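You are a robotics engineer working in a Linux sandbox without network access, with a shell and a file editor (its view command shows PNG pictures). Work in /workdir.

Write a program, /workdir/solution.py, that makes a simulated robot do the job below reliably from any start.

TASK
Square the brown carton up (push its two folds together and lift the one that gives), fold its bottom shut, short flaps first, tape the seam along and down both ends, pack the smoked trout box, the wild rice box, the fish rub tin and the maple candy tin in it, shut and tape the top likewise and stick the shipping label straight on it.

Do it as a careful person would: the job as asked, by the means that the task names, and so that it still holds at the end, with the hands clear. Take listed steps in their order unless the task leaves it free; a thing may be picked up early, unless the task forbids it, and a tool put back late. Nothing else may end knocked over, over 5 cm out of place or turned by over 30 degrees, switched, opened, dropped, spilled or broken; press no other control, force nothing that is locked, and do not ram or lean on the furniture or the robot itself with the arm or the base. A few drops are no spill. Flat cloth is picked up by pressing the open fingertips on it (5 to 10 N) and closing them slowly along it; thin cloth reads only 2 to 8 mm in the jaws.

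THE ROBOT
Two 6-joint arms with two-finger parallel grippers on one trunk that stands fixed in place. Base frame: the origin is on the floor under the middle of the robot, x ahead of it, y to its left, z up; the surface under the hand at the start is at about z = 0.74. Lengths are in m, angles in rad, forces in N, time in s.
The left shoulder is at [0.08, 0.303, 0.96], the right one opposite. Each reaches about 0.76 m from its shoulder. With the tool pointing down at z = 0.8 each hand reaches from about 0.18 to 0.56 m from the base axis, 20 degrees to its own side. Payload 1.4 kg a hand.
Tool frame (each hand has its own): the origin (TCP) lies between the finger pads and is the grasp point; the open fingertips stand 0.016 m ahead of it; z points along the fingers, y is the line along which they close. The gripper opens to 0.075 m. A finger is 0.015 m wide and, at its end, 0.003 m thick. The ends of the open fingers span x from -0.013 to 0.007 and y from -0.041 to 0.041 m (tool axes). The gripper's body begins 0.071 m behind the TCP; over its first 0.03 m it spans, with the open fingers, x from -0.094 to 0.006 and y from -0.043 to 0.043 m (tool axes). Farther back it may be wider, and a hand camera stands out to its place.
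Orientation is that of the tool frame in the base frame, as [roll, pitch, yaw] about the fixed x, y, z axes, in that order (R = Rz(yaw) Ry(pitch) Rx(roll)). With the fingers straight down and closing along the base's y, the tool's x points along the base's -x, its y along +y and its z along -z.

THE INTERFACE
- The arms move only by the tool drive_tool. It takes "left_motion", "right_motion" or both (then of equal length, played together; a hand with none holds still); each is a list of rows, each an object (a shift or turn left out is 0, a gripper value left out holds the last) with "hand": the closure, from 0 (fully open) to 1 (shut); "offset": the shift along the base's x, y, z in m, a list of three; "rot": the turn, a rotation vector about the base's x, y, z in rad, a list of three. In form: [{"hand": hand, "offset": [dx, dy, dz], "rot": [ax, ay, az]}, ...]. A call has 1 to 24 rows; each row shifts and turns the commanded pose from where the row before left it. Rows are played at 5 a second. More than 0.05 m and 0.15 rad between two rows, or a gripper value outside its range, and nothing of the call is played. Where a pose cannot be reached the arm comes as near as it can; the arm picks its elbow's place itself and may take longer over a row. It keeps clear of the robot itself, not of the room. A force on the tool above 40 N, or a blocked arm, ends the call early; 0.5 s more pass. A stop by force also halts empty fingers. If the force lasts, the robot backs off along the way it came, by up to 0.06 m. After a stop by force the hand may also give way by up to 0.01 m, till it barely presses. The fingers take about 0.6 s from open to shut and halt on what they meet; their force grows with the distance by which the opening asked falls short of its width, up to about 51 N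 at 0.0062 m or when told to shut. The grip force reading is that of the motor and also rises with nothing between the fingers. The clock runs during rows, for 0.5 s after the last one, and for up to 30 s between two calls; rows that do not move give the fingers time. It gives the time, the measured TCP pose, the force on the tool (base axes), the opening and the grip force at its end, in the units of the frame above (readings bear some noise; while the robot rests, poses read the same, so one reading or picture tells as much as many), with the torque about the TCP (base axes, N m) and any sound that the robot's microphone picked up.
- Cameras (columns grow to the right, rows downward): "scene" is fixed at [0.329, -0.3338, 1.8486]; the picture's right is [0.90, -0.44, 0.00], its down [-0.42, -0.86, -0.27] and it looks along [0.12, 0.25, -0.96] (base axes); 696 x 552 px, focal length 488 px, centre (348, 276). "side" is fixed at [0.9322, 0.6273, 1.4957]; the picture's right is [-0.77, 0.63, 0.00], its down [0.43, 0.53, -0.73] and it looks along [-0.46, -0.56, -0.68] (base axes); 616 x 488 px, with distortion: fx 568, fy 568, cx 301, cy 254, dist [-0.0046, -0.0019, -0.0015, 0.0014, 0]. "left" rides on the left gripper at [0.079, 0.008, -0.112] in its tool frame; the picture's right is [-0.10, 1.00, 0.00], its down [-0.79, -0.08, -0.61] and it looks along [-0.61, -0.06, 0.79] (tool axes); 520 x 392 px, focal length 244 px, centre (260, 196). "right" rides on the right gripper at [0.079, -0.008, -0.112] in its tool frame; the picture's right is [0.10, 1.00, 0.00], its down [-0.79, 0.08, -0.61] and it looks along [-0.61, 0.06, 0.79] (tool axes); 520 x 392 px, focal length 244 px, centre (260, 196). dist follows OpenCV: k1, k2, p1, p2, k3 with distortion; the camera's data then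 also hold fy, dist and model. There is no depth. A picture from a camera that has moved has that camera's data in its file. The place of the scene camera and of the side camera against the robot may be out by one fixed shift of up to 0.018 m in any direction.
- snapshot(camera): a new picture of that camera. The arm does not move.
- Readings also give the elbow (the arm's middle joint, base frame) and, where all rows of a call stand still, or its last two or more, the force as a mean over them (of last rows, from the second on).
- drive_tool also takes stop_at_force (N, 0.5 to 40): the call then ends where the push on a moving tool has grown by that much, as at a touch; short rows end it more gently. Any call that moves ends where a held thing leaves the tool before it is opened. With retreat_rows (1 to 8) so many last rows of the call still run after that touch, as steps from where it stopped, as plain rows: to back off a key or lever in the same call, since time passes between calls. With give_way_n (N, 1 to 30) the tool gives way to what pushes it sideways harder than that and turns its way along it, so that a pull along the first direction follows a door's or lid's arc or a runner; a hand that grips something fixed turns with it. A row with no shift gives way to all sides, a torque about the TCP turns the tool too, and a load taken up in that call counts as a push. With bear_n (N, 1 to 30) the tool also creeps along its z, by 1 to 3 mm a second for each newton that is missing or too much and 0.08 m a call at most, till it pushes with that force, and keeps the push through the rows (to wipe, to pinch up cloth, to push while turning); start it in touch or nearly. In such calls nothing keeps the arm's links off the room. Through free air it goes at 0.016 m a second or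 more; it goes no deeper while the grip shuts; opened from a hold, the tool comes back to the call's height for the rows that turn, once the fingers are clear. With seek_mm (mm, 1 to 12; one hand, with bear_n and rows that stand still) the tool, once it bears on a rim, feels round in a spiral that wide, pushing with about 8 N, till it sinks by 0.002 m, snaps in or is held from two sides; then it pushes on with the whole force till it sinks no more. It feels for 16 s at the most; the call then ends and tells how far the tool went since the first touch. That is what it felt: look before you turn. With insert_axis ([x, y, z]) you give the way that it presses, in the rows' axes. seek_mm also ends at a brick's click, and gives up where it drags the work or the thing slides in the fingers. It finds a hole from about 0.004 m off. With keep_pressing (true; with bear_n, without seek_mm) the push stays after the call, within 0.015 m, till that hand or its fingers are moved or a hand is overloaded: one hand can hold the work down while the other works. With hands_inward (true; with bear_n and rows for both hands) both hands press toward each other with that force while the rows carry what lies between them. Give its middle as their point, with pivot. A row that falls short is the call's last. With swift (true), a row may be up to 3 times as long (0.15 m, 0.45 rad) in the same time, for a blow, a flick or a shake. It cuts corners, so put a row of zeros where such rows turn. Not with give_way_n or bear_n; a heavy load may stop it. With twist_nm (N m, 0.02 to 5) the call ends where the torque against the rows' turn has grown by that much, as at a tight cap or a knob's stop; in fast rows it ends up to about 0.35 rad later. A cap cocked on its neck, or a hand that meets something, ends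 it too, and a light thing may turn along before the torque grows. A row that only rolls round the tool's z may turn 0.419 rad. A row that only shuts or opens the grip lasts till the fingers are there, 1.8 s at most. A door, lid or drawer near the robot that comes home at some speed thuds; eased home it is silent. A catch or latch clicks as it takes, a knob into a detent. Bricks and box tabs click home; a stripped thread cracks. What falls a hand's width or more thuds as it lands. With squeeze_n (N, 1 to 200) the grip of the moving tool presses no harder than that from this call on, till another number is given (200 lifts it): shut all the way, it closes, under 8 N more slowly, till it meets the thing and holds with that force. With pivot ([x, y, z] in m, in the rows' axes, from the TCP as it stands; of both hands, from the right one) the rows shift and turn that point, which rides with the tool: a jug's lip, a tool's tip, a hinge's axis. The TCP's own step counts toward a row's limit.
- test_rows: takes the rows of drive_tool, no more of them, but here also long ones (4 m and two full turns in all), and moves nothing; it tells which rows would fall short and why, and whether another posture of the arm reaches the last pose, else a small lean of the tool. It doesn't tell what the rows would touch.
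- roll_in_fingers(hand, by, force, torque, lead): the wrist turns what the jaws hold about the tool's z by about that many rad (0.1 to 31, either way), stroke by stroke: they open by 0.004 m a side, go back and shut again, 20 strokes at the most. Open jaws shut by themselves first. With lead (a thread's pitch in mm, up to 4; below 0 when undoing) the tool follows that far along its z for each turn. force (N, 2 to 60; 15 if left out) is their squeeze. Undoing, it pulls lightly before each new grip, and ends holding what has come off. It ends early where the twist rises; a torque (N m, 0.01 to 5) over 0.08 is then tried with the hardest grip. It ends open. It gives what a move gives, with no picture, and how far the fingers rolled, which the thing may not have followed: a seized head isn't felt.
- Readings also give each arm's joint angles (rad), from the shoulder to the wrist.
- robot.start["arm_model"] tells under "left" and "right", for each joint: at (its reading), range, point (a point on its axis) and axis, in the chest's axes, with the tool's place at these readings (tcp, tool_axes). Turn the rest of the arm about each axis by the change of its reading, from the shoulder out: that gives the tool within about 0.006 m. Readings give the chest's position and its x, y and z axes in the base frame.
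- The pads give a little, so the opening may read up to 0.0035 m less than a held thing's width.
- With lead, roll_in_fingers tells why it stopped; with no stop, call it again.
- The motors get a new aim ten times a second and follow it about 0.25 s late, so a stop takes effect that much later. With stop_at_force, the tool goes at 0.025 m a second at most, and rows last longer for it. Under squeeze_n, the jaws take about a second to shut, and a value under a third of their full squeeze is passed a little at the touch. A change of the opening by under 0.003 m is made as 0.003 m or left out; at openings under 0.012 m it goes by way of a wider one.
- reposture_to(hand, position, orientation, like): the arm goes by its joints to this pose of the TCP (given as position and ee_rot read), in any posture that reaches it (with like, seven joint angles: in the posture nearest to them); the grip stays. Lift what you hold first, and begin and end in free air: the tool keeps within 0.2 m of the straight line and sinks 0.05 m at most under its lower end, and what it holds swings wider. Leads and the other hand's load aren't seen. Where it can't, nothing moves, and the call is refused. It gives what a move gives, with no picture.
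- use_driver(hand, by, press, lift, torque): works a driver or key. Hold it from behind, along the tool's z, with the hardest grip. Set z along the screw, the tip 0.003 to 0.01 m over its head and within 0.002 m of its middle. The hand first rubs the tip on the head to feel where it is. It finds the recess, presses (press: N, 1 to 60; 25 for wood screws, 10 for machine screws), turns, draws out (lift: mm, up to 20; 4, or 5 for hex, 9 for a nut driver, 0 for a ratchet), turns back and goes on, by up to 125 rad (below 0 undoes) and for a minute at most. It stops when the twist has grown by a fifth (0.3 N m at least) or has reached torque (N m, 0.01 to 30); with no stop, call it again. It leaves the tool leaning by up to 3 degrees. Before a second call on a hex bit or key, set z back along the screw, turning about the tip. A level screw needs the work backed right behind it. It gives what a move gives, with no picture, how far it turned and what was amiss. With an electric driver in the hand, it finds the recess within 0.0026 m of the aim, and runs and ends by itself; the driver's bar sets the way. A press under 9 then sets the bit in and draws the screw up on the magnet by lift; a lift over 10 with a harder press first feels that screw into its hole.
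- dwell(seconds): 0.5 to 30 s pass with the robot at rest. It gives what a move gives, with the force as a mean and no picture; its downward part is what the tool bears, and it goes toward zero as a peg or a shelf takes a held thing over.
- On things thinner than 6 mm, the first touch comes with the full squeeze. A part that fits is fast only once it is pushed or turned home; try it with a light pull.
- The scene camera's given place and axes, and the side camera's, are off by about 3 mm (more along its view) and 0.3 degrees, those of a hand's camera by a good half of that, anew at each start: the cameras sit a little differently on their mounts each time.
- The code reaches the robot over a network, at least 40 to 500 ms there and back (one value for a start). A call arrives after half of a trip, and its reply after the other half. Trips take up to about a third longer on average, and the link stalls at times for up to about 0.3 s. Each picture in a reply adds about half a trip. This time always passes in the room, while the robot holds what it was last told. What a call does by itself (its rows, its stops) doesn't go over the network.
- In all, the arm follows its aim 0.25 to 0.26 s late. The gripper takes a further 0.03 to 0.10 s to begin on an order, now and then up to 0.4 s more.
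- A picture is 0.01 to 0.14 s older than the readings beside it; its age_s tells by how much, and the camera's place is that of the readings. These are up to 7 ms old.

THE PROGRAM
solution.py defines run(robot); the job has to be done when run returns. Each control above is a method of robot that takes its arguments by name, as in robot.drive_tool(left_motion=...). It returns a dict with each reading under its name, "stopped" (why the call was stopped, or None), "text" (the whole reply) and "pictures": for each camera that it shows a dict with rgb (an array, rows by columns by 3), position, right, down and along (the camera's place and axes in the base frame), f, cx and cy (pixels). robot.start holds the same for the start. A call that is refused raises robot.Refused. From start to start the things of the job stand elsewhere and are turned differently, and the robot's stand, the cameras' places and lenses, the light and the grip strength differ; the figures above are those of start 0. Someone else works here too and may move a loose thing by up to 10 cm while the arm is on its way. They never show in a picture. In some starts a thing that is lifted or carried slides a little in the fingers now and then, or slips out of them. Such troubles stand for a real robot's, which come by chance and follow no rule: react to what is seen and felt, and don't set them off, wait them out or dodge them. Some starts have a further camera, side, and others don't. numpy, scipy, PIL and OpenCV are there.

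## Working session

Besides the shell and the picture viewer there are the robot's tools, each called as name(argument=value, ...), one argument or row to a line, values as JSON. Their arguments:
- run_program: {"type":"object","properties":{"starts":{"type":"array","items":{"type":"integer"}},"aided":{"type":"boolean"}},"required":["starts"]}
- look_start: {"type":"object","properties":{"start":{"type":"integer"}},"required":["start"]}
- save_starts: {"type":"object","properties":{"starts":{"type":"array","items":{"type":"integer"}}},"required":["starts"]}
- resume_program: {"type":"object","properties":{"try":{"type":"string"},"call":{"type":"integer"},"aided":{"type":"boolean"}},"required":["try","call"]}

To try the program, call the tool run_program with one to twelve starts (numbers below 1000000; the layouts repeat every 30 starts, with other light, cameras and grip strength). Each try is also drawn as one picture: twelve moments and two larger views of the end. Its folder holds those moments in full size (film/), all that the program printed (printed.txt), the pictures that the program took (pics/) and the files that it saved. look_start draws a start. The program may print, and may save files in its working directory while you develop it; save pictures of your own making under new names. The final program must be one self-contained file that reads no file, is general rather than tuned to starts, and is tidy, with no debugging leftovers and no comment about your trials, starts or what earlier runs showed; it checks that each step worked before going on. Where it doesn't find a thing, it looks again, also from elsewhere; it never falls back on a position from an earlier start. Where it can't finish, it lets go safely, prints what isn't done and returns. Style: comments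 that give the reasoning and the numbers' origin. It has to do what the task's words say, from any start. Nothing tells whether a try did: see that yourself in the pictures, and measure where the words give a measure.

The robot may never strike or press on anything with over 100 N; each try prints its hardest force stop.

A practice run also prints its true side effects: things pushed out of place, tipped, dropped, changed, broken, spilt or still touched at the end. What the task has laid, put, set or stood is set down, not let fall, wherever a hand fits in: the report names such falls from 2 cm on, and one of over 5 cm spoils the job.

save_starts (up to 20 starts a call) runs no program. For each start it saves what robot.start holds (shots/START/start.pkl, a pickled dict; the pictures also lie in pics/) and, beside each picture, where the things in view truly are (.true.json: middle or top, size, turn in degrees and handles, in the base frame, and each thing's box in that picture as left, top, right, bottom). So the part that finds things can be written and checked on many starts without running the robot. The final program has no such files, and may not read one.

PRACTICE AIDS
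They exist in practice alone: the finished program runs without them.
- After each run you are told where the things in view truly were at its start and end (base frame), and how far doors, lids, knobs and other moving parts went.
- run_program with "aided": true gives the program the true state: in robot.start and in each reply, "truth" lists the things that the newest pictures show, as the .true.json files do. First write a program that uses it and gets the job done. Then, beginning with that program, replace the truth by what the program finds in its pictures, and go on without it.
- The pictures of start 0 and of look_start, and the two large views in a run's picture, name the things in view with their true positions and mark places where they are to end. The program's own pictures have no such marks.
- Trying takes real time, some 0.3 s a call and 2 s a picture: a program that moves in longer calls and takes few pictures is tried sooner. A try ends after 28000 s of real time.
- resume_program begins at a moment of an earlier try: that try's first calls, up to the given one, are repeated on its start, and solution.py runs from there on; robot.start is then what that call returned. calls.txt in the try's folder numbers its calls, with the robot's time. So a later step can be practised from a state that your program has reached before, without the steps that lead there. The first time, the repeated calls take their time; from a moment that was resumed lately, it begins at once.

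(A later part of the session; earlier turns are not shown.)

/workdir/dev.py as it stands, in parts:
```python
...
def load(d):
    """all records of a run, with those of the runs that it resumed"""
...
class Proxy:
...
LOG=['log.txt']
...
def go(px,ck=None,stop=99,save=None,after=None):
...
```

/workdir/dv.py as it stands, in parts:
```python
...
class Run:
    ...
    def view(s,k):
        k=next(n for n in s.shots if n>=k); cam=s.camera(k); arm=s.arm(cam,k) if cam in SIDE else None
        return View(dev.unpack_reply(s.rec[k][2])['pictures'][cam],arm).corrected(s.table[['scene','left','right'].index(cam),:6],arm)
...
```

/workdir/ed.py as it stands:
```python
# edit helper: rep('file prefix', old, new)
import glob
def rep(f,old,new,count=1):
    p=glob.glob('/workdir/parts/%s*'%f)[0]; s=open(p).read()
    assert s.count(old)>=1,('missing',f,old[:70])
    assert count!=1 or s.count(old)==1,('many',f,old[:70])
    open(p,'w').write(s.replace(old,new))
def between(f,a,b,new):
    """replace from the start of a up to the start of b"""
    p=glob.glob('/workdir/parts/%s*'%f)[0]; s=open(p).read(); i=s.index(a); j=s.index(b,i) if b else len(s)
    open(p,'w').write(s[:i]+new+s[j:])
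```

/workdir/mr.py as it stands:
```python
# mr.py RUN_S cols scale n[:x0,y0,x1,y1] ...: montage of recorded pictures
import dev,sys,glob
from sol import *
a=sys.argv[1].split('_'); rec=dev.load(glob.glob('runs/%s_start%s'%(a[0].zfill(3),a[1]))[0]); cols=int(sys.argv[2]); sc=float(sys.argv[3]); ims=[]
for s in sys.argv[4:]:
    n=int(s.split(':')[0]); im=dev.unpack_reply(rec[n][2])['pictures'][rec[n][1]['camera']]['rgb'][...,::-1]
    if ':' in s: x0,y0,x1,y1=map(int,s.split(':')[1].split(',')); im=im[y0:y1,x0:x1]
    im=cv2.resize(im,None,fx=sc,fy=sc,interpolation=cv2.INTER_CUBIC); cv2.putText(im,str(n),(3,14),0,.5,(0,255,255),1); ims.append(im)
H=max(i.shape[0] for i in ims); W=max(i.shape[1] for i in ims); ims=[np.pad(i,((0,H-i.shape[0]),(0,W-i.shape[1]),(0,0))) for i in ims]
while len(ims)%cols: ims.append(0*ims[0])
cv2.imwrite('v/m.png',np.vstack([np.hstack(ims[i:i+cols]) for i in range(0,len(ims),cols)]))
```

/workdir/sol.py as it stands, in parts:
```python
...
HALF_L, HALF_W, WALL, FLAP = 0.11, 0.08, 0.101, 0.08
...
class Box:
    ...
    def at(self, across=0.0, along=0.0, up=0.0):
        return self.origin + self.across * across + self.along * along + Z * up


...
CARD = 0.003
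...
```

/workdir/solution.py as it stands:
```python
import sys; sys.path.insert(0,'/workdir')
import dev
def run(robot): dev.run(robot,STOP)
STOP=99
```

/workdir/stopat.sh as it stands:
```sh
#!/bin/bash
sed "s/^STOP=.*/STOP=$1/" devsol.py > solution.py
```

```bash
cd /workdir; ./mk all; wc -l sol.py; cat parts/80_tape*
```

```text
long lines 0 max 120
2457 sol.py
# ---------------------------------------------------------------- taping

ROLLER_RADIUS = 0.012
END_WALL = HALF_L + CARD + ROLLER_RADIUS  # the roller's axis, when it is on an end wall
CORE, CORE_RADIUS = vec(0.0725, -0.026, -0.028), 0.034  # the roll's core, in the tool's frame
LEFT_WAITS = Way(vec(0.44, 0.42, 1.1), down(-10, 45), 1, ZERO)  # over the goods, clear of the gun


def gun_at(box, along, up, slope, forward_push=0.0, up_push=0.0):
    """The roller's axis over the seam; the handle leads it, rising from the level by slope."""
    to_roller = -turn(box.across, slope) @ box.along
    gun = frame(-box.across, to_roller)
    return Way(box.at(0, along, up) + gun @ (vec(TAPING_GRIP, 0, 0.002) - ROLLER), gun @ down(180), None,
               box.along * forward_push + Z * up_push)


def gun_seat(rig):
    """How the gun has slid and tilted in the fingers: its shift in the tool's frame, and the tilt.

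    The hand's camera sees the roll's core from close by, as a black ring between the blue hub and
    the brown tape. Tilting makes an ellipse of it. None if there is no such ring.
    """
    view, (p, R) = rig.look("right"), rig.right.pose()
    hub, radii = np.maximum(view.project(p + R @ (CORE - X * 0.005)), 5), np.arange(0, 260, 0.5)
    spokes = hub + np.array([np.outer(radii, ahead(angle)[:2]) for angle in range(4, 177, 3)])
    logs = sample(log_colours(view), spokes)
    to_tape = radii[np.argmax(logs[..., 0] - logs[..., 2] > 0.3, 1), None] - radii
    darkest = np.argmin(np.where((to_tape > -2.5) & (to_tape < 15), logs.max(-1), np.inf), 1)
    bearings = view.bearings(spokes[np.arange(len(spokes)), darkest]) @ view.R.T

    def misses(x):
        axes = R @ spin(Y * x[3])
        eye, rays = (view.p - p) @ axes - CORE - x[:3], bearings @ axes
        return np.linalg.norm(eye[:2] - eye[2] * rays[:, :2] / rays[:, 2:], axis=1) - CORE_RADIUS

    fit = optimize.least_squares(misses, np.zeros(4), x_scale=(1, 1, 1, 10), loss="cauchy", f_scale=0.0003)
    if np.mean(np.abs(fit.fun) < 0.0005) < 0.7 or norm(fit.x[:3]) > 0.03:
        return None
    return fit.x[:3] * (1, 0, 1), math.degrees(fit.x[3])  # the jaws centre it along y


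def beside_carton(bench):
    return gun_at(Box(bench.carton, 0.9), -0.33, 0, 60)


def fetch_gun(rig, bench):
    """Bring the gun upright beside the carton and return its seat. A gun that sits askew is taken anew."""
    def straight_seat():
        seat = has_gun(rig) and gun_seat(rig)
        return seat if seat and abs(seat[1]) < 10 else None

    stops = rig.stops
    for _ in range(4):
        if rig.stops > stops:  # a stop takes the press off the left hand, too
            raise Stopped("the seam has to be held anew")
        take_gun(rig, bench)
        if not straight_seat():  # it is not carried any higher like that
            set_down(rig, "right", *rig.right.origin, 0.055)
            continue
        rig.right.contact = down(180).T @ (ROLLER - X * TAPING_GRIP)
        rig.move(right=beside_carton(bench), step=0.02, swivel=0.08)
        if seat := straight_seat():
            return seat
        lay_gun_down(rig, bench)
    raise Failed("the tape gun does not sit straight in the fingers")


def feel_slide(rig, bench):
    """How far the gun has slid out of the fingers: the hand is that much too high when the roller meets the table."""
    p, R = gun_at(Box(bench.carton, TABLE), -END_WALL - 0.05, ROLLER_RADIUS, 90)[:2]
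    rig.move(right=Way(p + Z * 0.16, R))
    for up in np.arange(0.1, -0.03, -0.02):
        rig.move(right=Way(p + Z * up, R), step=0.01)
        if rig.right.lag()[2] > 0.015:
            break
    slide = max(rig.right.pose()[0][2] - p[2], 0)
    rig.move(right=[Way(p + Z * 0.16, R), beside_carton(bench)])
    return slide


def lay_gun_down(rig, bench):
    """From beside the carton. However the gun sits in the fingers, it is to lie on its stand."""
    if has_gun(rig):
        p, R = gun_hold(bench.stand, True)
        set_down(rig, "right", p - R[:, 0] * (0 if gun_seat(rig) else feel_slide(rig, bench)), R, 0.055, over=0.16)
    else:
        let_go(rig, "right", 0.055)


def fingertip(box, across, along, up, press=0.0):
    """The left hand's shut fingers on the top, leaning away from the right hand."""
    R = down(-10, 28, -22)
    return Way(tip_at(box.at(across, along, up), R), R, 1, -Z * press)


def fingertip_way_in(box):
    return [LEFT_WAITS, Way(box.at(0, 0.22, 0.21), down(-10, 45, -10)), Way(box.at(0, 0.06, 0.15), down(-10, 42, -18))]


def lay_tape(rig, bench, box, aside):
    """Up the right end, along the seam and down the left end.

    Tape sticks under some 6 N, and only with the roller within 15 mm of the seam. Pressed, the soft
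    wrist brings the roller nearer to the robot than it is aimed, so it is aimed aside.
    """
    def roll(*pose, left=None, hold=0):
        way, (shift, tilt) = gun_at(box, *pose), seat
        p = way.p - way.R @ shift + box.across * aside
        rig.move(left, way._replace(p=p, R=way.R @ turn(Y, -tilt)), 0.012, 0.07, hold)
        if not has_gun(rig) or rig.right.lag()[2] > 0.035:  # it stands on something
            raise Stopped("the tape gun slipped")

    away = [(0, 0.14)]  # along and up: the flaps follow the left hand until tape holds them
    try:
        seat = fetch_gun(rig, bench)
        rig.move(right=[gun_at(Box(bench.carton, 0.9), -0.18, -0.04, 93), gun_at(box, -END_WALL - 0.03, -0.055, 93)],
                 step=0.025, swivel=0.09)
        roll(-END_WALL - 0.022, -0.062, 93)
        rig.settle("right")
        roll(-END_WALL, -0.062, 93)
        # Rolled upwards, the soft wrist would turn and lose the push, so the roller dabs the wall.
        # The left hand's press on the seam keeps the carton from sliding.
        for up in (-0.062, -0.049, -0.036, -0.023, -0.011):
            roll(-END_WALL, up, 93, 1)
            roll(-END_WALL, up, 93, 10, -3.5, left=Way(push=-18 * Z - 4 * box.along), hold=1)
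            roll(-END_WALL, up, 93, 1, left=Way(push=-18 * Z))
        # Pressed, the roller would not climb the edge; lifted over it, it draws the tape tight there.
        roll(-END_WALL, 0, 86, 1, 1)
        roll(-0.118, 0.02, 80)
        roll(-0.095, 0.018, 75)
        for along in (-0.095, -0.07, -0.04):
            roll(along, ROLLER_RADIUS, 75, 0.5, -9)
        away = [(0.02, 0.015), (0.14, 0.05)]
    finally:
        p = rig.left.p
        rig.move(left=[Way(push=ZERO), *(Way(p + box.along * along + Z * up) for along, up in away), LEFT_WAITS])
    # The handle sinks as it goes: upright, the blade would cut.
    roll(0.028, ROLLER_RADIUS, 58, 0.5, -8)
    # The tape snaps where the roller skips more than 0.06 m of the way, so it presses close to the edge.
    roll(0.097, ROLLER_RADIUS, 35, 0.5, -6.5)
    roll(0.114, 0.016, 25, 0.5)
    # Any lower, and the arm would be at full stretch, with its elbow down on the trunk.
    roll(END_WALL + 0.012, 0.011, 12)
    seat = gun_seat(rig) or seat
    roll(END_WALL + 0.012, -0.025, 12)
    steady = (box, -0.012, 0.04)  # where the left arm keeps farthest from the right one and the gun
    rig.move(left=fingertip_way_in(box) + [fingertip(*steady, 0.03)], step=0.035)
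    try:
        rig.settle("left")
        rig.move(left=[fingertip(*steady, 0), fingertip(*steady, 0, 12)], step=0.012)
        roll(END_WALL, -0.025, 12)
        roll(END_WALL, -0.025, 12, -6.5)
        roll(END_WALL, -0.064, 12, -6.5, -1)
        roll(END_WALL + 0.003, -0.064, 12)
    finally:
        rig.move(left=[fingertip(*steady, 0)] + fingertip_way_in(box)[::-1], step=0.035)
    # Drawn straight off the wall, the tape runs over the blade and parts within 0.1 m.
    for along, slope in ((0.008, 30), (0.023, 55), (0.063, 55), (0.113, 55)):
        roll(END_WALL + along, -0.062, slope)


def use_gun(rig, bench, box, aside):
    """Lay one strip, and lay the gun down again however far the strip got."""
    arm, level_box = rig.right, Box(bench.carton, 0.9)
    try:
        lay_tape(rig, bench, box, aside)
    except Stopped as trouble:
        print(f"The strip is cut short, because {trouble}.")
        rig.move(right=Way(at_height(arm.p, max(arm.p[2], 0.95)), push=ZERO))
    if not has_gun(rig):
        arm.load = (ZERO, 0.0)
    along = (arm.p + arm.R @ arm.contact - box.origin) @ box.along
    over_the_top = ((0.2, 0, 60), (0.1, 0.045, 70), (0, 0.05, 75), (-0.22, 0.04, 75))
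    way_back = [gun_at(level_box, *pose) for pose in over_the_top if pose[0] < along + 0.1]
    rig.move(right=way_back + [beside_carton(bench)], step=0.03, swivel=0.1)
    lay_gun_down(rig, bench)


def tape_contrast(view, box, points):
    """How much the colour at points of the seam differs from the bare card's to either side.

    The tape is 0.048 wide. It is fuller in colour than card, or it glares. A step in brightness
    alone may be a shadow, and counts 0.4 times.
    """
    colours = sample(log_colours(view), view.project([[p + box.across * a for p in points]
                                                      for a in (-0.05, -0.009, 0.009, 0.05)]))
    steps = colours[1:3, None] - colours[None, ::3]
    return np.linalg.norm(steps - 0.6 * steps.mean(-1, keepdims=True), axis=-1).min((0, 1))


def is_taped(rig, box):
    """Look at the top from above and at each end with a hand. The bounds are half of tape's contrast."""
    top = tape_contrast(rig.look(), box, [box.at(0, along) for along in np.linspace(-0.098, 0.098, 13)])
    if np.count_nonzero(top > 0.04) < 11:
        return False
    ways, walls = {}, {}
    for hand, side in SIDE.items():
        arm, p, R = rig.arms[hand], box.at(0, side * 0.17), down(box.heading - 90 * side, 5)
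        ways[hand] = arm.swing(arm.raised(at_height(p, 0.99), R, 0)) + [Way(p, R, 0), Way(), Way()]
        walls[hand] = [box.at(0, side * (HALF_L + CARD), -depth) for depth in (0.01, 0.02, 0.03, 0.04)]
    rig.travel(**ways)
    ends = [tape_contrast(rig.look(hand), box, walls[hand]) for hand in SIDE]
    rig.travel(**{hand: arm.rise(0.99) for hand, arm in rig.arms.items()})
    return np.min(ends) > 0.15


def tape_seam(rig, bench, rim):
    """A strip that has not stuck all along gets another over it, aimed a little differently."""
    for aside in (0.007, 0.013, 0.002) * 2:
        if rig.left.p[1] > LEFT_WAITS.p[1]:  # it is parked
            rig.travel(left=rig.left.swing(LEFT_WAITS))
        use_gun(rig, bench, hold_seam(rig, bench, rim), aside)
        rig.park(*SIDE)
        bench.carton = see_shut(rig, bench.carton, rim + CARD)
        if is_taped(rig, Box(bench.carton, rim + CARD)):
            return
        rig.park("left")
    raise Failed("the tape does not stick")


def shut_bottom(rig, bench):
    fold_shut(rig, bench, RIM_UPSIDE_DOWN)


def tape_bottom(rig, bench):
    tape_seam(rig, bench, RIM_UPSIDE_DOWN)


def shut_top(rig, bench):
    fold_shut(rig, bench, RIM_UPRIGHT)


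def tape_top(rig, bench):
    tape_seam(rig, bench, RIM_UPRIGHT)
```

```bash
cd /workdir; ./py mr.py 120_189 2 1 306 396 && echo ok; ls
```

```text
ok
__pycache__
ba.py
ba2.py
ba3.py
ba4.py
ba5.py
calfit.py
cam.py
cap.py
chk.py
cl.py
cmp.py
core.py
crop.py
dev.py
devsol.py
dry.py
dv.py
e1.py
e2.py
e3.py
e9.py
e_a.py
e_b.py
e_c.py
e_d.py
ed.py
fl.py
fm.py
gn.py
hue.py
l
l.txt
lab1.py
lab2.py
last
ld.py
ld2.py
lead.py
lg
lib.py
ll
mk
mont.py
moved.py
mr.py
notes.py
old
parts
pic.py
pics
pk.py
pk2.py
poses.pkl
pth.py
py
r.txt
resume
rp.py
rp2.py
rpo.sh
runs
shots
sol.py
solution.py
st
st.py
start0
stopat.sh
t1.py
t10.py
t11.py
t12.py
t13.py
t14.py
t15.py
t16.py
t17.py
t18.py
t19.py
t2.py
t20.py
t21.py
t22.py
t23.py
t24.py
t25.py
t26.py
t27.py
t28.py
t29.py
t3.py
t30.py
t31.py
t32.py
t33.py
t34.py
t35.py
t36.py
t37.py
t38.py
t39.py
t4.py
t5.py
t6.py
t7.py
t8.py
t9.py
tp.py
truth0.pkl
tst.py
tv.py
tv2.py
tx.py
v
views.py
vis.py
vs.py
wf.py
```

View /workdir/v/m.png

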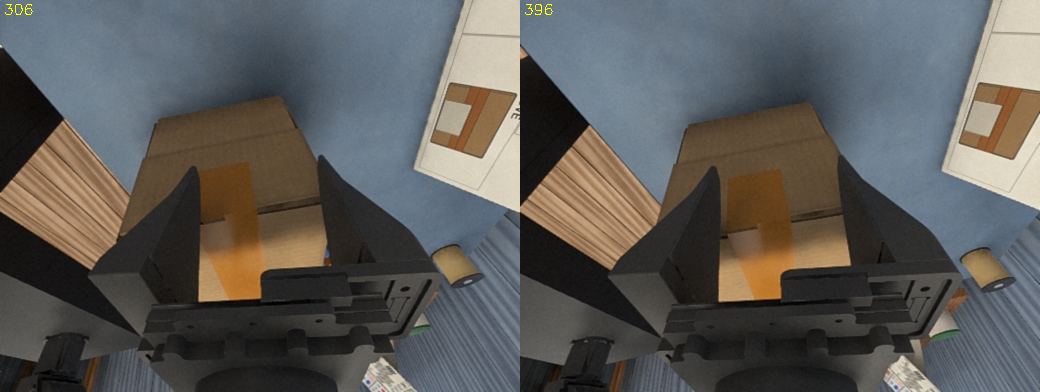

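```bash
cd /workdir; cat cmp.py; cat rp.py | head -80; cat dev.py | head -120
```

```text
# cmp.py RUN_S...: replay with the current code and show the findings that differ from the run's own log
import sys,subprocess,re,glob
def lines(p):
    o={}
    for l in open(p):
        m=re.match(r'(\d+)  = (\S+) (.*)',l)
        if m:
            k=(int(m[1]),m[2]); i=0
            while k+(i,) in o: i+=1
            o[k+(i,)]=m[3].strip()
    return o
for a in sys.argv[1:]:
    r,s=a.split('_'); out=subprocess.run(['./py','rp.py',a,'99999' if 0 else str(max(__import__('dev').load('runs/%s_start%s'%(r,s)))),'9'],capture_output=True,text=True)
    print(a,(out.stdout+out.stderr).strip()[-260:].replace('\n',' ; '))
    A,B=lines('runs/%s_start%s/log.txt'%(r,s)),lines('v/rp%s.log'%s); n=0
    for k in B:
        if k in A and A[k]!=B[k]:
            x,y=(list(map(float,re.findall(r'-?\d+\.?\d*',t.split(' T ')[0]))) for t in(A[k],B[k]))
            if len(x)!=len(y) or not x or max(abs(p-q)/(3 if abs(p)>1.01 or abs(q)>1.01 else .06) for p,q in zip(x,y))>1:
                n+=1
                if n<8: print('  ',k[:2],A[k][:95],'=>',B[k].split(' T ')[0][:60])
# rp.py RUN[_startS] [N]: replay offline with the current sol.py up to the first changed call (or N); prepares resume/S.pkl; log in v/rp.log
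import dev,sys,glob,pickle,os
a=sys.argv[1].split('_'); d=glob.glob('/workdir/runs/%s_start%s'%(a[0].zfill(3),a[1] if a[1:] else '*'))[0]; s=d.split('_start')[1]
rec=dev.load(d); N=int(sys.argv[2]) if sys.argv[2:] else max(rec)
if sys.argv[3:]: dev.TOL[0]=float(sys.argv[3])
dev.LOG[0]='/workdir/v/rp%s.log'%s; open(dev.LOG[0],'w'); ck='/workdir/resume/ck%s.pkl'%s
if os.path.exists(ck): os.remove(ck)
px=dev.Proxy(None,rec,N)
try: dev.go(px,save=ck); print('program ended at',px.n)
except dev.Diverged:
    import traceback; print('stops in',' '.join('%s:%d'%(f.name,f.lineno) for f in traceback.extract_tb(sys.exc_info()[2]) if f.filename.endswith('sol.py')))
pickle.dump((d,px.n,ck if os.path.exists(ck) else None),open('/workdir/resume/%s.pkl'%s,'wb')); print(os.path.basename(d),'n',px.n,'of',max(rec),'-> resume call',rec[px.n][2].get('real',px.n))
# Development harness: records every call, logs moves against the truth, replays records for resuming.
import sys,os,pickle,traceback,copy,time,glob
import numpy as np, cv2
import sol
from sol import *
class Diverged(BaseException): pass
def pack_reply(r):
    r=dict(r)
    if r.get('pictures'): r['pictures']={k:dict(v,rgb=cv2.imencode('.png',np.asarray(v['rgb']),[cv2.IMWRITE_PNG_COMPRESSION,1])[1]) for k,v in r['pictures'].items()}
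    return r
def unpack_reply(r):
    r=dict(r)
    if r.get('pictures'): r['pictures']={k:dict(v,rgb=cv2.imdecode(v['rgb'],1)) for k,v in r['pictures'].items()}
    return r
def load(d):
    """all records of a run, with those of the runs that it resumed"""
    out={}
    with open(d+'/rec.pkl','rb') as f:
        while True:
            try: x=pickle.load(f)
            except Exception: break
            if x[0]=='parent': out.update({n:v for n,v in load(x[1]).items() if n<=x[2]})
            else: out[x[0]]=x[1:]
    return out
def same(a,b):
    if isinstance(a,dict): return isinstance(b,dict) and a.keys()==b.keys() and all(same(a[k],b[k]) for k in a)
    if isinstance(a,list): return isinstance(b,list) and len(a)==len(b) and all(map(same,a,b))
    if isinstance(a,float): return abs(a-b)<TOL[0]
    return a==b
EXP=[]; LAST=[1e9]; TOL=[2e-4]; SNAPS={}; PEEK={}
class Refused(Exception): pass
class Proxy:
    def __init__(s,robot,rec=None,upto=0,n=0,out=None):
        s.robot,s.rec,s.upto,s.n,s.out=robot,rec,upto,n,out; s.heard=''
        s.Refused=robot.Refused if robot else Refused
        s.start=unpack_reply(rec[0][2]) if rec else robot.start
        s.real=rec[upto][2].get('real',upto) if rec else 0; s.truth={}; s.time=0; s.note(s.start)
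        if out and not rec: s.write((0,'start',{},pack_reply(s.start)))
    def peek(s,cam,name):
        s.real+=1
        try: cv2.imwrite('peek_%s_%s.png'%(name,cam),np.asarray(s.robot.snapshot(camera=cam)['pictures'][cam]['rgb'])[...,::-1])
        except s.Refused: s.real-=1
    def write(s,x):
        with open(s.out,'ab') as f: pickle.dump(x,f)
    def note(s,r):
        s.time=r.get('time',s.time); s.heard+=' '.join(l for l in r.get('text','').splitlines() if 'heard' in l)
        if 'truth' in r: s.truth={t['name'].replace('brown carton ',''):t for t in r['truth']}
    def __getattr__(s,c):
        if c not in('drive_tool','snapshot','dwell'): raise AttributeError(c)
        def f(**a):
            if s.n<s.upto:
                c0,a0,r=s.rec[s.n+1]
                if not s.robot and (c0!=c or TOL[0]<5 and not same(a0,a)): raise Diverged()
                r=unpack_reply(r)
            elif not s.robot or s.n>=LAST[0]: raise Diverged()
            else:
                r=getattr(s.robot,c)(**a); s.real+=1; s.write((s.n+1,c,a,dict(pack_reply(r),real=s.real)))
                for cam in SNAPS.get(s.n+1,()): s.peek(cam,'%d'%(s.n+1))
            s.n+=1; s.note(r); return r
        return f
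LOG=['log.txt']
def log(*a):
    with open(LOG[0],'a') as f: print(*a,file=f)
def where(depth=2,skip=('move','play','travel','roll','call','look','wrapped','settle','park','let_go')):
    f=sys._getframe(depth); o=[]
    while f and len(o)<1:
        if f.f_code.co_filename.endswith(('sol.py','solution.py')) and f.f_code.co_name not in skip and f.f_code.co_name[0]!='<': o.append('%s:%d'%(f.f_code.co_name,f.f_lineno))
        f=f.f_back
    return '<'.join(o)
def mm(v): return ','.join('%d'%round(x*1e3) for x in v)
def carton(T):
    """true middle, heading"""
    if 'left wall' in T and 'right wall' in T:
        l,r=vec(*T['left wall']['centre']),vec(*T['right wall']['centre'])
        return (l+r)/2,wrap(heading_of(l-r)-90,180)
def state(T):
    c=carton(T); o=''
    if c: o='c %s h%.1f t%d w%.0f'%(mm(c[0]),c[1],T.get('brown carton',{}).get('tilt',-1),T['left wall']['now'])
    for e in('bottom','top'):
        a=[T.get('%s %s flap'%(w,e),{}).get('now') for w in('left','right','front','back')]
        if any(x is not None and abs(x)>1.5 for x in a) and not all(x is None or abs(x-90)<1.5 for x in a): o+=' %s[%s]'%(e[0].upper(),' '.join('-' if x is None else '%.0f'%x for x in a))
    return o
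def thing(T,n):
    t=T.get(n)
    return '%s y%d t%d'%(mm(t['handles'][0] if 'handles' in t else t['centre']),t['yaw'],t['tilt']) if t else '-'
def show(x):
    if isinstance(x,Place): return '%s h%.1f'%(mm(x.p[:2]),x.heading)
    if isinstance(x,(tuple,list,np.ndarray)): return '('+' '.join(map(show,x))+')'
    if isinstance(x,(float,np.floating)): return '%.3g'%x
    return str(x)
def instrument(px):
    M=Rig.move; last=['']
    def wrapped(self,left=None,right=None,*a,**k):
        if EXP and px.n>=px.upto:
            f=sys._getframe(1); L={}
            while f: L={**f.f_locals,**L}; f=f.f_back
            EXP.pop()(self,L); raise Diverged()
        n0=px.n; h0=len(px.heard)
        try: return M(self,left,right,*a,**k)
        finally:
            w=where(); o='%d %.0fs %s'%(px.n,px.time,w)+('*' if sys._getframe(1).f_code.co_name=='settle' else '')
            for h,ways in(('left',left),('right',right)):
                if ways is not None: A=self.arms[h]; o+=' %s[%s r%.0f w%.1f]'%(h[0].upper(),mm(A.lag()),math.degrees(norm(rotvec(A.pose()[1]@A.R.T))),A.opening*1e3)+(' D%d'%(norm(A.sent[0]-A.pose()[0])*1e3) if norm(A.sent[0]-A.pose()[0])>.08 else '')
            s=state(px.truth)
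            if any(k in w for k in('gun','set_down','lay_tape','tape_seam')): s+=' G '+thing(px.truth,'blue tape gun')
            if 'label' in w: s+=' Lb '+thing(px.truth,'shipping label')
            if any(k in w for k in('good','inside')): s+=' | '+' | '.join(thing(px.truth,g.name) for g in GOODS)
            if s!=last[0]: o+=' '+s
            if px.robot and px.n>px.upto:
                for key,cams in PEEK.items():
                    if w.startswith(key) and sys._getframe(1).f_code.co_name!='settle':
                        for cam in cams: px.peek(cam,'%d'%px.n)
            last[0]=s; log(o,px.heard[h0:].replace('\n',' ')[:60])
    Rig.move=wrapped
    def spy(name,true):
        F=getattr(sol,name)
        def wrapped(*a,**k):
            r=F(*a,**k); log('%d  = %s %s %s'%(px.n,name,show(r),true(*a))); return r
        setattr(sol,name,wrapped)
    spy('posture_of',lambda v,g,n:'T '+thing(px.truth,g.name)); spy('spot_good',lambda v,g,*_:'%s %s T %s'%(v.hand or'',g.name[:5],thing(px.truth,g.name)))
```

```bash
cd /workdir; cat > t40.py <<'E'
# wall contrast by depth for all is_taped calls in runs
import dev,sys,glob,sol,numpy as np,os,cv2
from sol import *
TC=sol.tape_contrast
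for a in sys.argv[1:]:
    r,s=a.split('_'); d='/workdir/runs/%s_start%s'%(r,s); rec=dev.load(d)
    dev.TOL[0]=9; dev.LOG[0]='/workdir/v/x.log'; open(dev.LOG[0],'w')
    px=dev.Proxy(None,rec,max(rec))
    def tc(view,box,points):
        if len(points)==4:
            side=np.sign((points[0]-box.origin)@box.along)
            P=[box.at(0,side*(HALF_L+CARD),-x) for x in (0.005,.01,.015,.02,.025,.03,.035,.04,.045,.05,.055)]
            print(a,px.n,view.hand,' '.join('%.2f'%x for x in TC(view,box,P)))
        return TC(view,box,points)
    sol.tape_contrast=tc
    try: dev.go(px)
    except dev.Diverged: pass
E
sed -n 120,200p dev.py; ls runs | grep '^120'
```

```text
    spy('posture_of',lambda v,g,n:'T '+thing(px.truth,g.name)); spy('spot_good',lambda v,g,*_:'%s %s T %s'%(v.hand or'',g.name[:5],thing(px.truth,g.name)))
    spy('spot_gun',lambda v:'%s T %s'%(v.hand or'',thing(px.truth,'blue tape gun')))
    spy('spot_label',lambda v:'%s T %s'%(v.hand or'',thing(px.truth,'shipping label')))
    def flat(v):
        t=px.truth.get('brown carton'); return 'T %s h%d'%(mm((vec(*t['centre'])-.08*ahead(t['yaw']+180))[:2]),wrap(t['yaw']+90)) if t else ''
    spy('spot_flat',flat); spy('fit_carton',lambda *a:'T '+state(px.truth))
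    for n in('still_there',)+tuple(getattr(sol,n).__name__ for n in dir(sol) if n.startswith('is_') and n!='is_tin'): spy(n,lambda *a:'')
    def seat_true(rig):
        t=px.truth.get('blue tape gun')
        if not t: return ''
        p,R=rig.right.pose(); h=R.T@(vec(*t['handles'][0])-p); c=R.T@(vec(*t['centre'])-vec(*t['handles'][0]))
        return 'T h %s tilt %.1f'%(mm(h),-math.degrees(math.atan2(c[2],c[0])))
    spy('gun_seat',seat_true)
    TC=sol.tape_contrast
    def tc(*a):
        r=TC(*a); log('%d  = contrast %s'%(px.n,' '.join('%d'%(x*100) for x in r))); return r
    sol.tape_contrast=tc
    SH=sol.share
    def sh(*a):
        r=SH(*a); w=sys._getframe(1).f_code.co_name
        if w in('stick_label','is_labelled','still_there'): log('%d  = share %s %.3f'%(px.n,w,r))
        return r
    sol.share=sh
    A=sol.adjust
    def adjust(views):
        key='/workdir/v/adj_%x.pkl'%int(sum(int(v.rgb[::7,::7].sum())*(i+1) for i,v in enumerate(views)))
        r=pickle.load(open(key,'rb')) if os.path.exists(key) else A(views); pickle.dump(r,open(key,'wb'))
        log('  = adjust miss %.2f scene %s'%(r[1],mm(r[0][0,:3])),*[np.degrees(r[0][i,6:12]).round(1) for i in(1,2)]); return r
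    sol.adjust=adjust
def go(px,ck=None,stop=99,save=None,after=None):
    instrument(px)
    try:
        if ck: k0,px.n,rig,bench=pickle.load(open(ck,'rb')); rig.robot=px
        else: rig=Rig(px); k0=0; bench=survey(rig)
        if hasattr(sol,'table_colour') and not hasattr(rig,'table_colours'):
            rec=px.rec; rig.table_colours={cam:table_colour([View(unpack_reply(rec[n][2])['pictures'][cam],None,None) for n in [n for n in sorted(rec) if rec[n][0]=='snapshot' and rec[n][1]['camera']==cam][:1 if cam=='scene' else 9]]) for cam in('scene','left','right')}
        for k,(name,step) in enumerate(STEPS):
            if k<k0: continue
            if save: rig.robot=None; pickle.dump((k,px.n,rig,bench),open(save,'wb')); rig.robot=px
            if k>=stop: break
            log('== %d %s (call %d, %.0f s)'%(k,name,px.n,px.time)); perform(step,rig,bench)
        else: rig.park(*SIDE)
        if after: after(rig,bench)
        log('== END',px.n,px.time); ok='ok'
    except Failed as e:
        ok='FAILED %s @%s'%(e,' '.join('%s:%d'%(f.name,f.lineno) for f in traceback.extract_tb(e.__traceback__)[1:] if f.name not in('wrapped','move','play'))); log('==',px.n,ok)
    except Exception: ok=traceback.format_exc()[-500:]; log(ok)
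    if px.robot:
        print(px.n,ok[:200])
        if ok!='ok':
            for cam in('scene','side'):
                try: px.snapshot(camera=cam)
                except Exception: pass
def run(robot,stop=99,after=None,last=1e9):
    LAST[0]=last
    try: run1(robot,stop,after)
    except Diverged: pass
def run1(robot,stop,after):
    """resume/START.pkl, if there, says what to resume"""
    start=os.getcwd().split('_start')[-1]; cfg='/workdir/resume/%s.pkl'%start
    if robot.start['time']>0:
        parent,upto,ck=pickle.load(open(cfg,'rb')); px=Proxy(robot,load(parent),upto,out='rec.pkl'); px.write(('parent',parent,upto)); go(px,ck,stop,after=after)
    else: go(Proxy(robot,out='rec.pkl'),None,stop,after=after)
Arm.barred=[]; Rig.stops=0
120_start181
120_start182
120_start184
120_start187
120_start189
120_start191
120_start192
120_start201
120_start202
120_start205
120_start207
120_start209
```

```bash
cd /workdir; cp sol.py v/cur.py; cp old/sol120.py sol.py; time (./py t40.py 120_181 120_182 120_184 120_187 120_189 > v/a.txt 2>&1 & ./py t40.py 120_191 120_192 120_201 120_205 120_207 > v/b.txt 2>&1; wait); cp v/cur.py sol.py; cat v/a.txt v/b.txt | cut -c1-120
```

```text
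120_181 326 left 0.64 0.62 0.60 0.51 0.43 0.39 0.38 0.36 0.35 0.34 0.35
120_181 327 right 0.40 0.44 0.43 0.42 0.41 0.41 0.43 0.45 0.45 0.46 0.48
120_181 591 left 0.47 0.30 0.39 0.36 0.38 0.40 0.41 0.42 0.47 0.49 0.47
120_181 592 right 0.29 0.43 0.41 0.41 0.43 0.46 0.49 0.49 0.50 0.50 0.51
Traceback (most recent call last):
  File "/workdir/t40.py", line 16, in <module>
    try: dev.go(px)
         ~~~~~~^^^^
  File "/workdir/dev.py", line 150, in go
    instrument(px)
    ~~~~~~~~~~^^^^
  File "/workdir/dev.py", line 126, in instrument
    for n in('still_there',)+tuple(getattr(sol,n).__name__ for n in dir(sol) if n.startswith('is_') and n!='is_tin'): sp
                                                                                                                      ~~
  File "/workdir/dev.py", line 116, in spy
    F=getattr(sol,name)
AttributeError: module 'sol' has no attribute 'wrapped'
120_191 352 left 0.44 0.53 0.45 0.43 0.41 0.40 0.41 0.41 0.41 0.44 0.43
120_191 353 right 0.52 0.55 0.51 0.49 0.46 0.46 0.47 0.48 0.47 0.49 0.50
120_191 627 left 0.53 0.62 0.67 0.64 0.57 0.51 0.50 0.48 0.46 0.47 0.47
120_191 628 right 0.48 0.54 0.52 0.48 0.49 0.51 0.50 0.50 0.52 0.55 0.56
Traceback (most recent call last):
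  File "/workdir/t40.py", line 16, in <module>
    try: dev.go(px)
         ~~~~~~^^^^
  File "/workdir/dev.py", line 150, in go
    instrument(px)
    ~~~~~~~~~~^^^^
  File "/workdir/dev.py", line 126, in instrument
    for n in('still_there',)+tuple(getattr(sol,n).__name__ for n in dir(sol) if n.startswith('is_') and n!='is_tin'): sp
                                                                                                                      ~~
  File "/workdir/dev.py", line 116, in spy
    F=getattr(sol,name)
AttributeError: module 'sol' has no attribute 'wrapped'
real	0m36.584s
user	1m8.123s
sys	0m1.969s
```

```bash
cd /workdir; cp sol.py v/cur.py; cp old/sol120.py sol.py; time (for a in 120_182 120_184 120_189; do ./py t40.py $a; done > v/a.txt 2>&1 & for a in 120_192 120_201 120_205; do ./py t40.py $a; done > v/b.txt 2>&1; wait); cp v/cur.py sol.py; cat v/a.txt v/b.txt | cut -c1-120
```

```text
120_182 315 left 0.23 0.32 0.33 0.32 0.32 0.34 0.35 0.37 0.33 0.37 0.39
120_182 316 right 0.45 0.48 0.46 0.45 0.43 0.43 0.44 0.43 0.42 0.45 0.48
120_182 577 left 0.31 0.38 0.37 0.40 0.44 0.42 0.40 0.45 0.49 0.48 0.49
120_182 578 right 0.21 0.45 0.46 0.43 0.44 0.49 0.49 0.49 0.52 0.52 0.53
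120_184 290 left 0.08 0.37 0.40 0.38 0.38 0.40 0.40 0.43 0.44 0.43 0.44
120_184 291 right 0.45 0.58 0.56 0.48 0.47 0.47 0.43 0.43 0.46 0.47 0.48
120_184 582 left 0.46 0.35 0.43 0.41 0.38 0.41 0.43 0.43 0.45 0.46 0.49
120_184 583 right 0.49 0.64 0.58 0.57 0.55 0.53 0.54 0.55 0.53 0.51 0.52
120_189 306 left 0.11 0.10 0.05 0.23 0.40 0.43 0.49 0.45 0.42 0.44 0.42
120_189 307 right 0.31 0.40 0.40 0.40 0.41 0.42 0.40 0.42 0.45 0.49 0.48
120_189 396 left 0.15 0.09 0.32 0.40 0.43 0.45 0.43 0.42 0.46 0.46 0.47
120_189 397 right 0.45 0.46 0.45 0.40 0.38 0.40 0.46 0.43 0.45 0.48 0.50
120_189 486 left 0.28 0.24 0.18 0.46 0.46 0.46 0.45 0.43 0.44 0.46 0.48
120_189 487 right 0.37 0.39 0.41 0.38 0.39 0.40 0.40 0.40 0.44 0.50 0.47
120_189 775 left 0.53 0.46 0.53 0.47 0.44 0.42 0.43 0.46 0.49 0.48 0.46
120_189 776 right 0.22 0.48 0.49 0.48 0.48 0.49 0.51 0.48 0.49 0.50 0.51
120_192 338 left 0.20 0.37 0.36 0.35 0.36 0.34 0.37 0.40 0.41 0.39 0.41
120_192 339 right 0.22 0.30 0.46 0.47 0.46 0.46 0.47 0.49 0.49 0.49 0.50
120_192 645 left 0.44 0.37 0.43 0.37 0.38 0.38 0.41 0.44 0.45 0.47 0.47
120_192 646 right 0.59 0.60 0.66 0.56 0.52 0.51 0.52 0.52 0.50 0.48 0.49
120_201 335 left 0.56 0.68 0.62 0.54 0.50 0.49 0.47 0.49 0.48 0.48 0.50
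120_201 336 right 0.73 0.57 0.56 0.52 0.52 0.52 0.51 0.52 0.51 0.51 0.52
120_201 605 left 0.57 0.61 0.68 0.66 0.59 0.53 0.51 0.48 0.46 0.48 0.47
120_201 606 right 0.51 0.61 0.58 0.55 0.54 0.52 0.53 0.53 0.52 0.53 0.51
120_205 303 left 0.43 0.54 0.48 0.45 0.41 0.39 0.40 0.41 0.42 0.44 0.42
120_205 304 right 0.29 0.48 0.52 0.51 0.52 0.50 0.52 0.51 0.53 0.52 0.51
120_205 565 left 0.52 0.41 0.46 0.46 0.47 0.47 0.48 0.49 0.49 0.49 0.49
120_205 566 right 0.20 0.50 0.47 0.48 0.49 0.49 0.48 0.50 0.50 0.52 0.54
real	1m45.792s
user	3m18.354s
sys	0m5.016s
```

```bash
cd /workdir; ./py - <<'E'
from ed import *
rep('80',"""for depth in (0.01, 0.02, 0.03, 0.04)]""","""for depth in (0.022, 0.03, 0.04)]""")
E
./mk all; cp sol.py old/sol121.py; rm -f resume/*.pkl; ./stopat.sh 99; cat solution.py
```

```text
long lines 0 max 120
import sys; sys.path.insert(0,'/workdir')
import dev
def run(robot): dev.run(robot,STOP)
STOP=99
```

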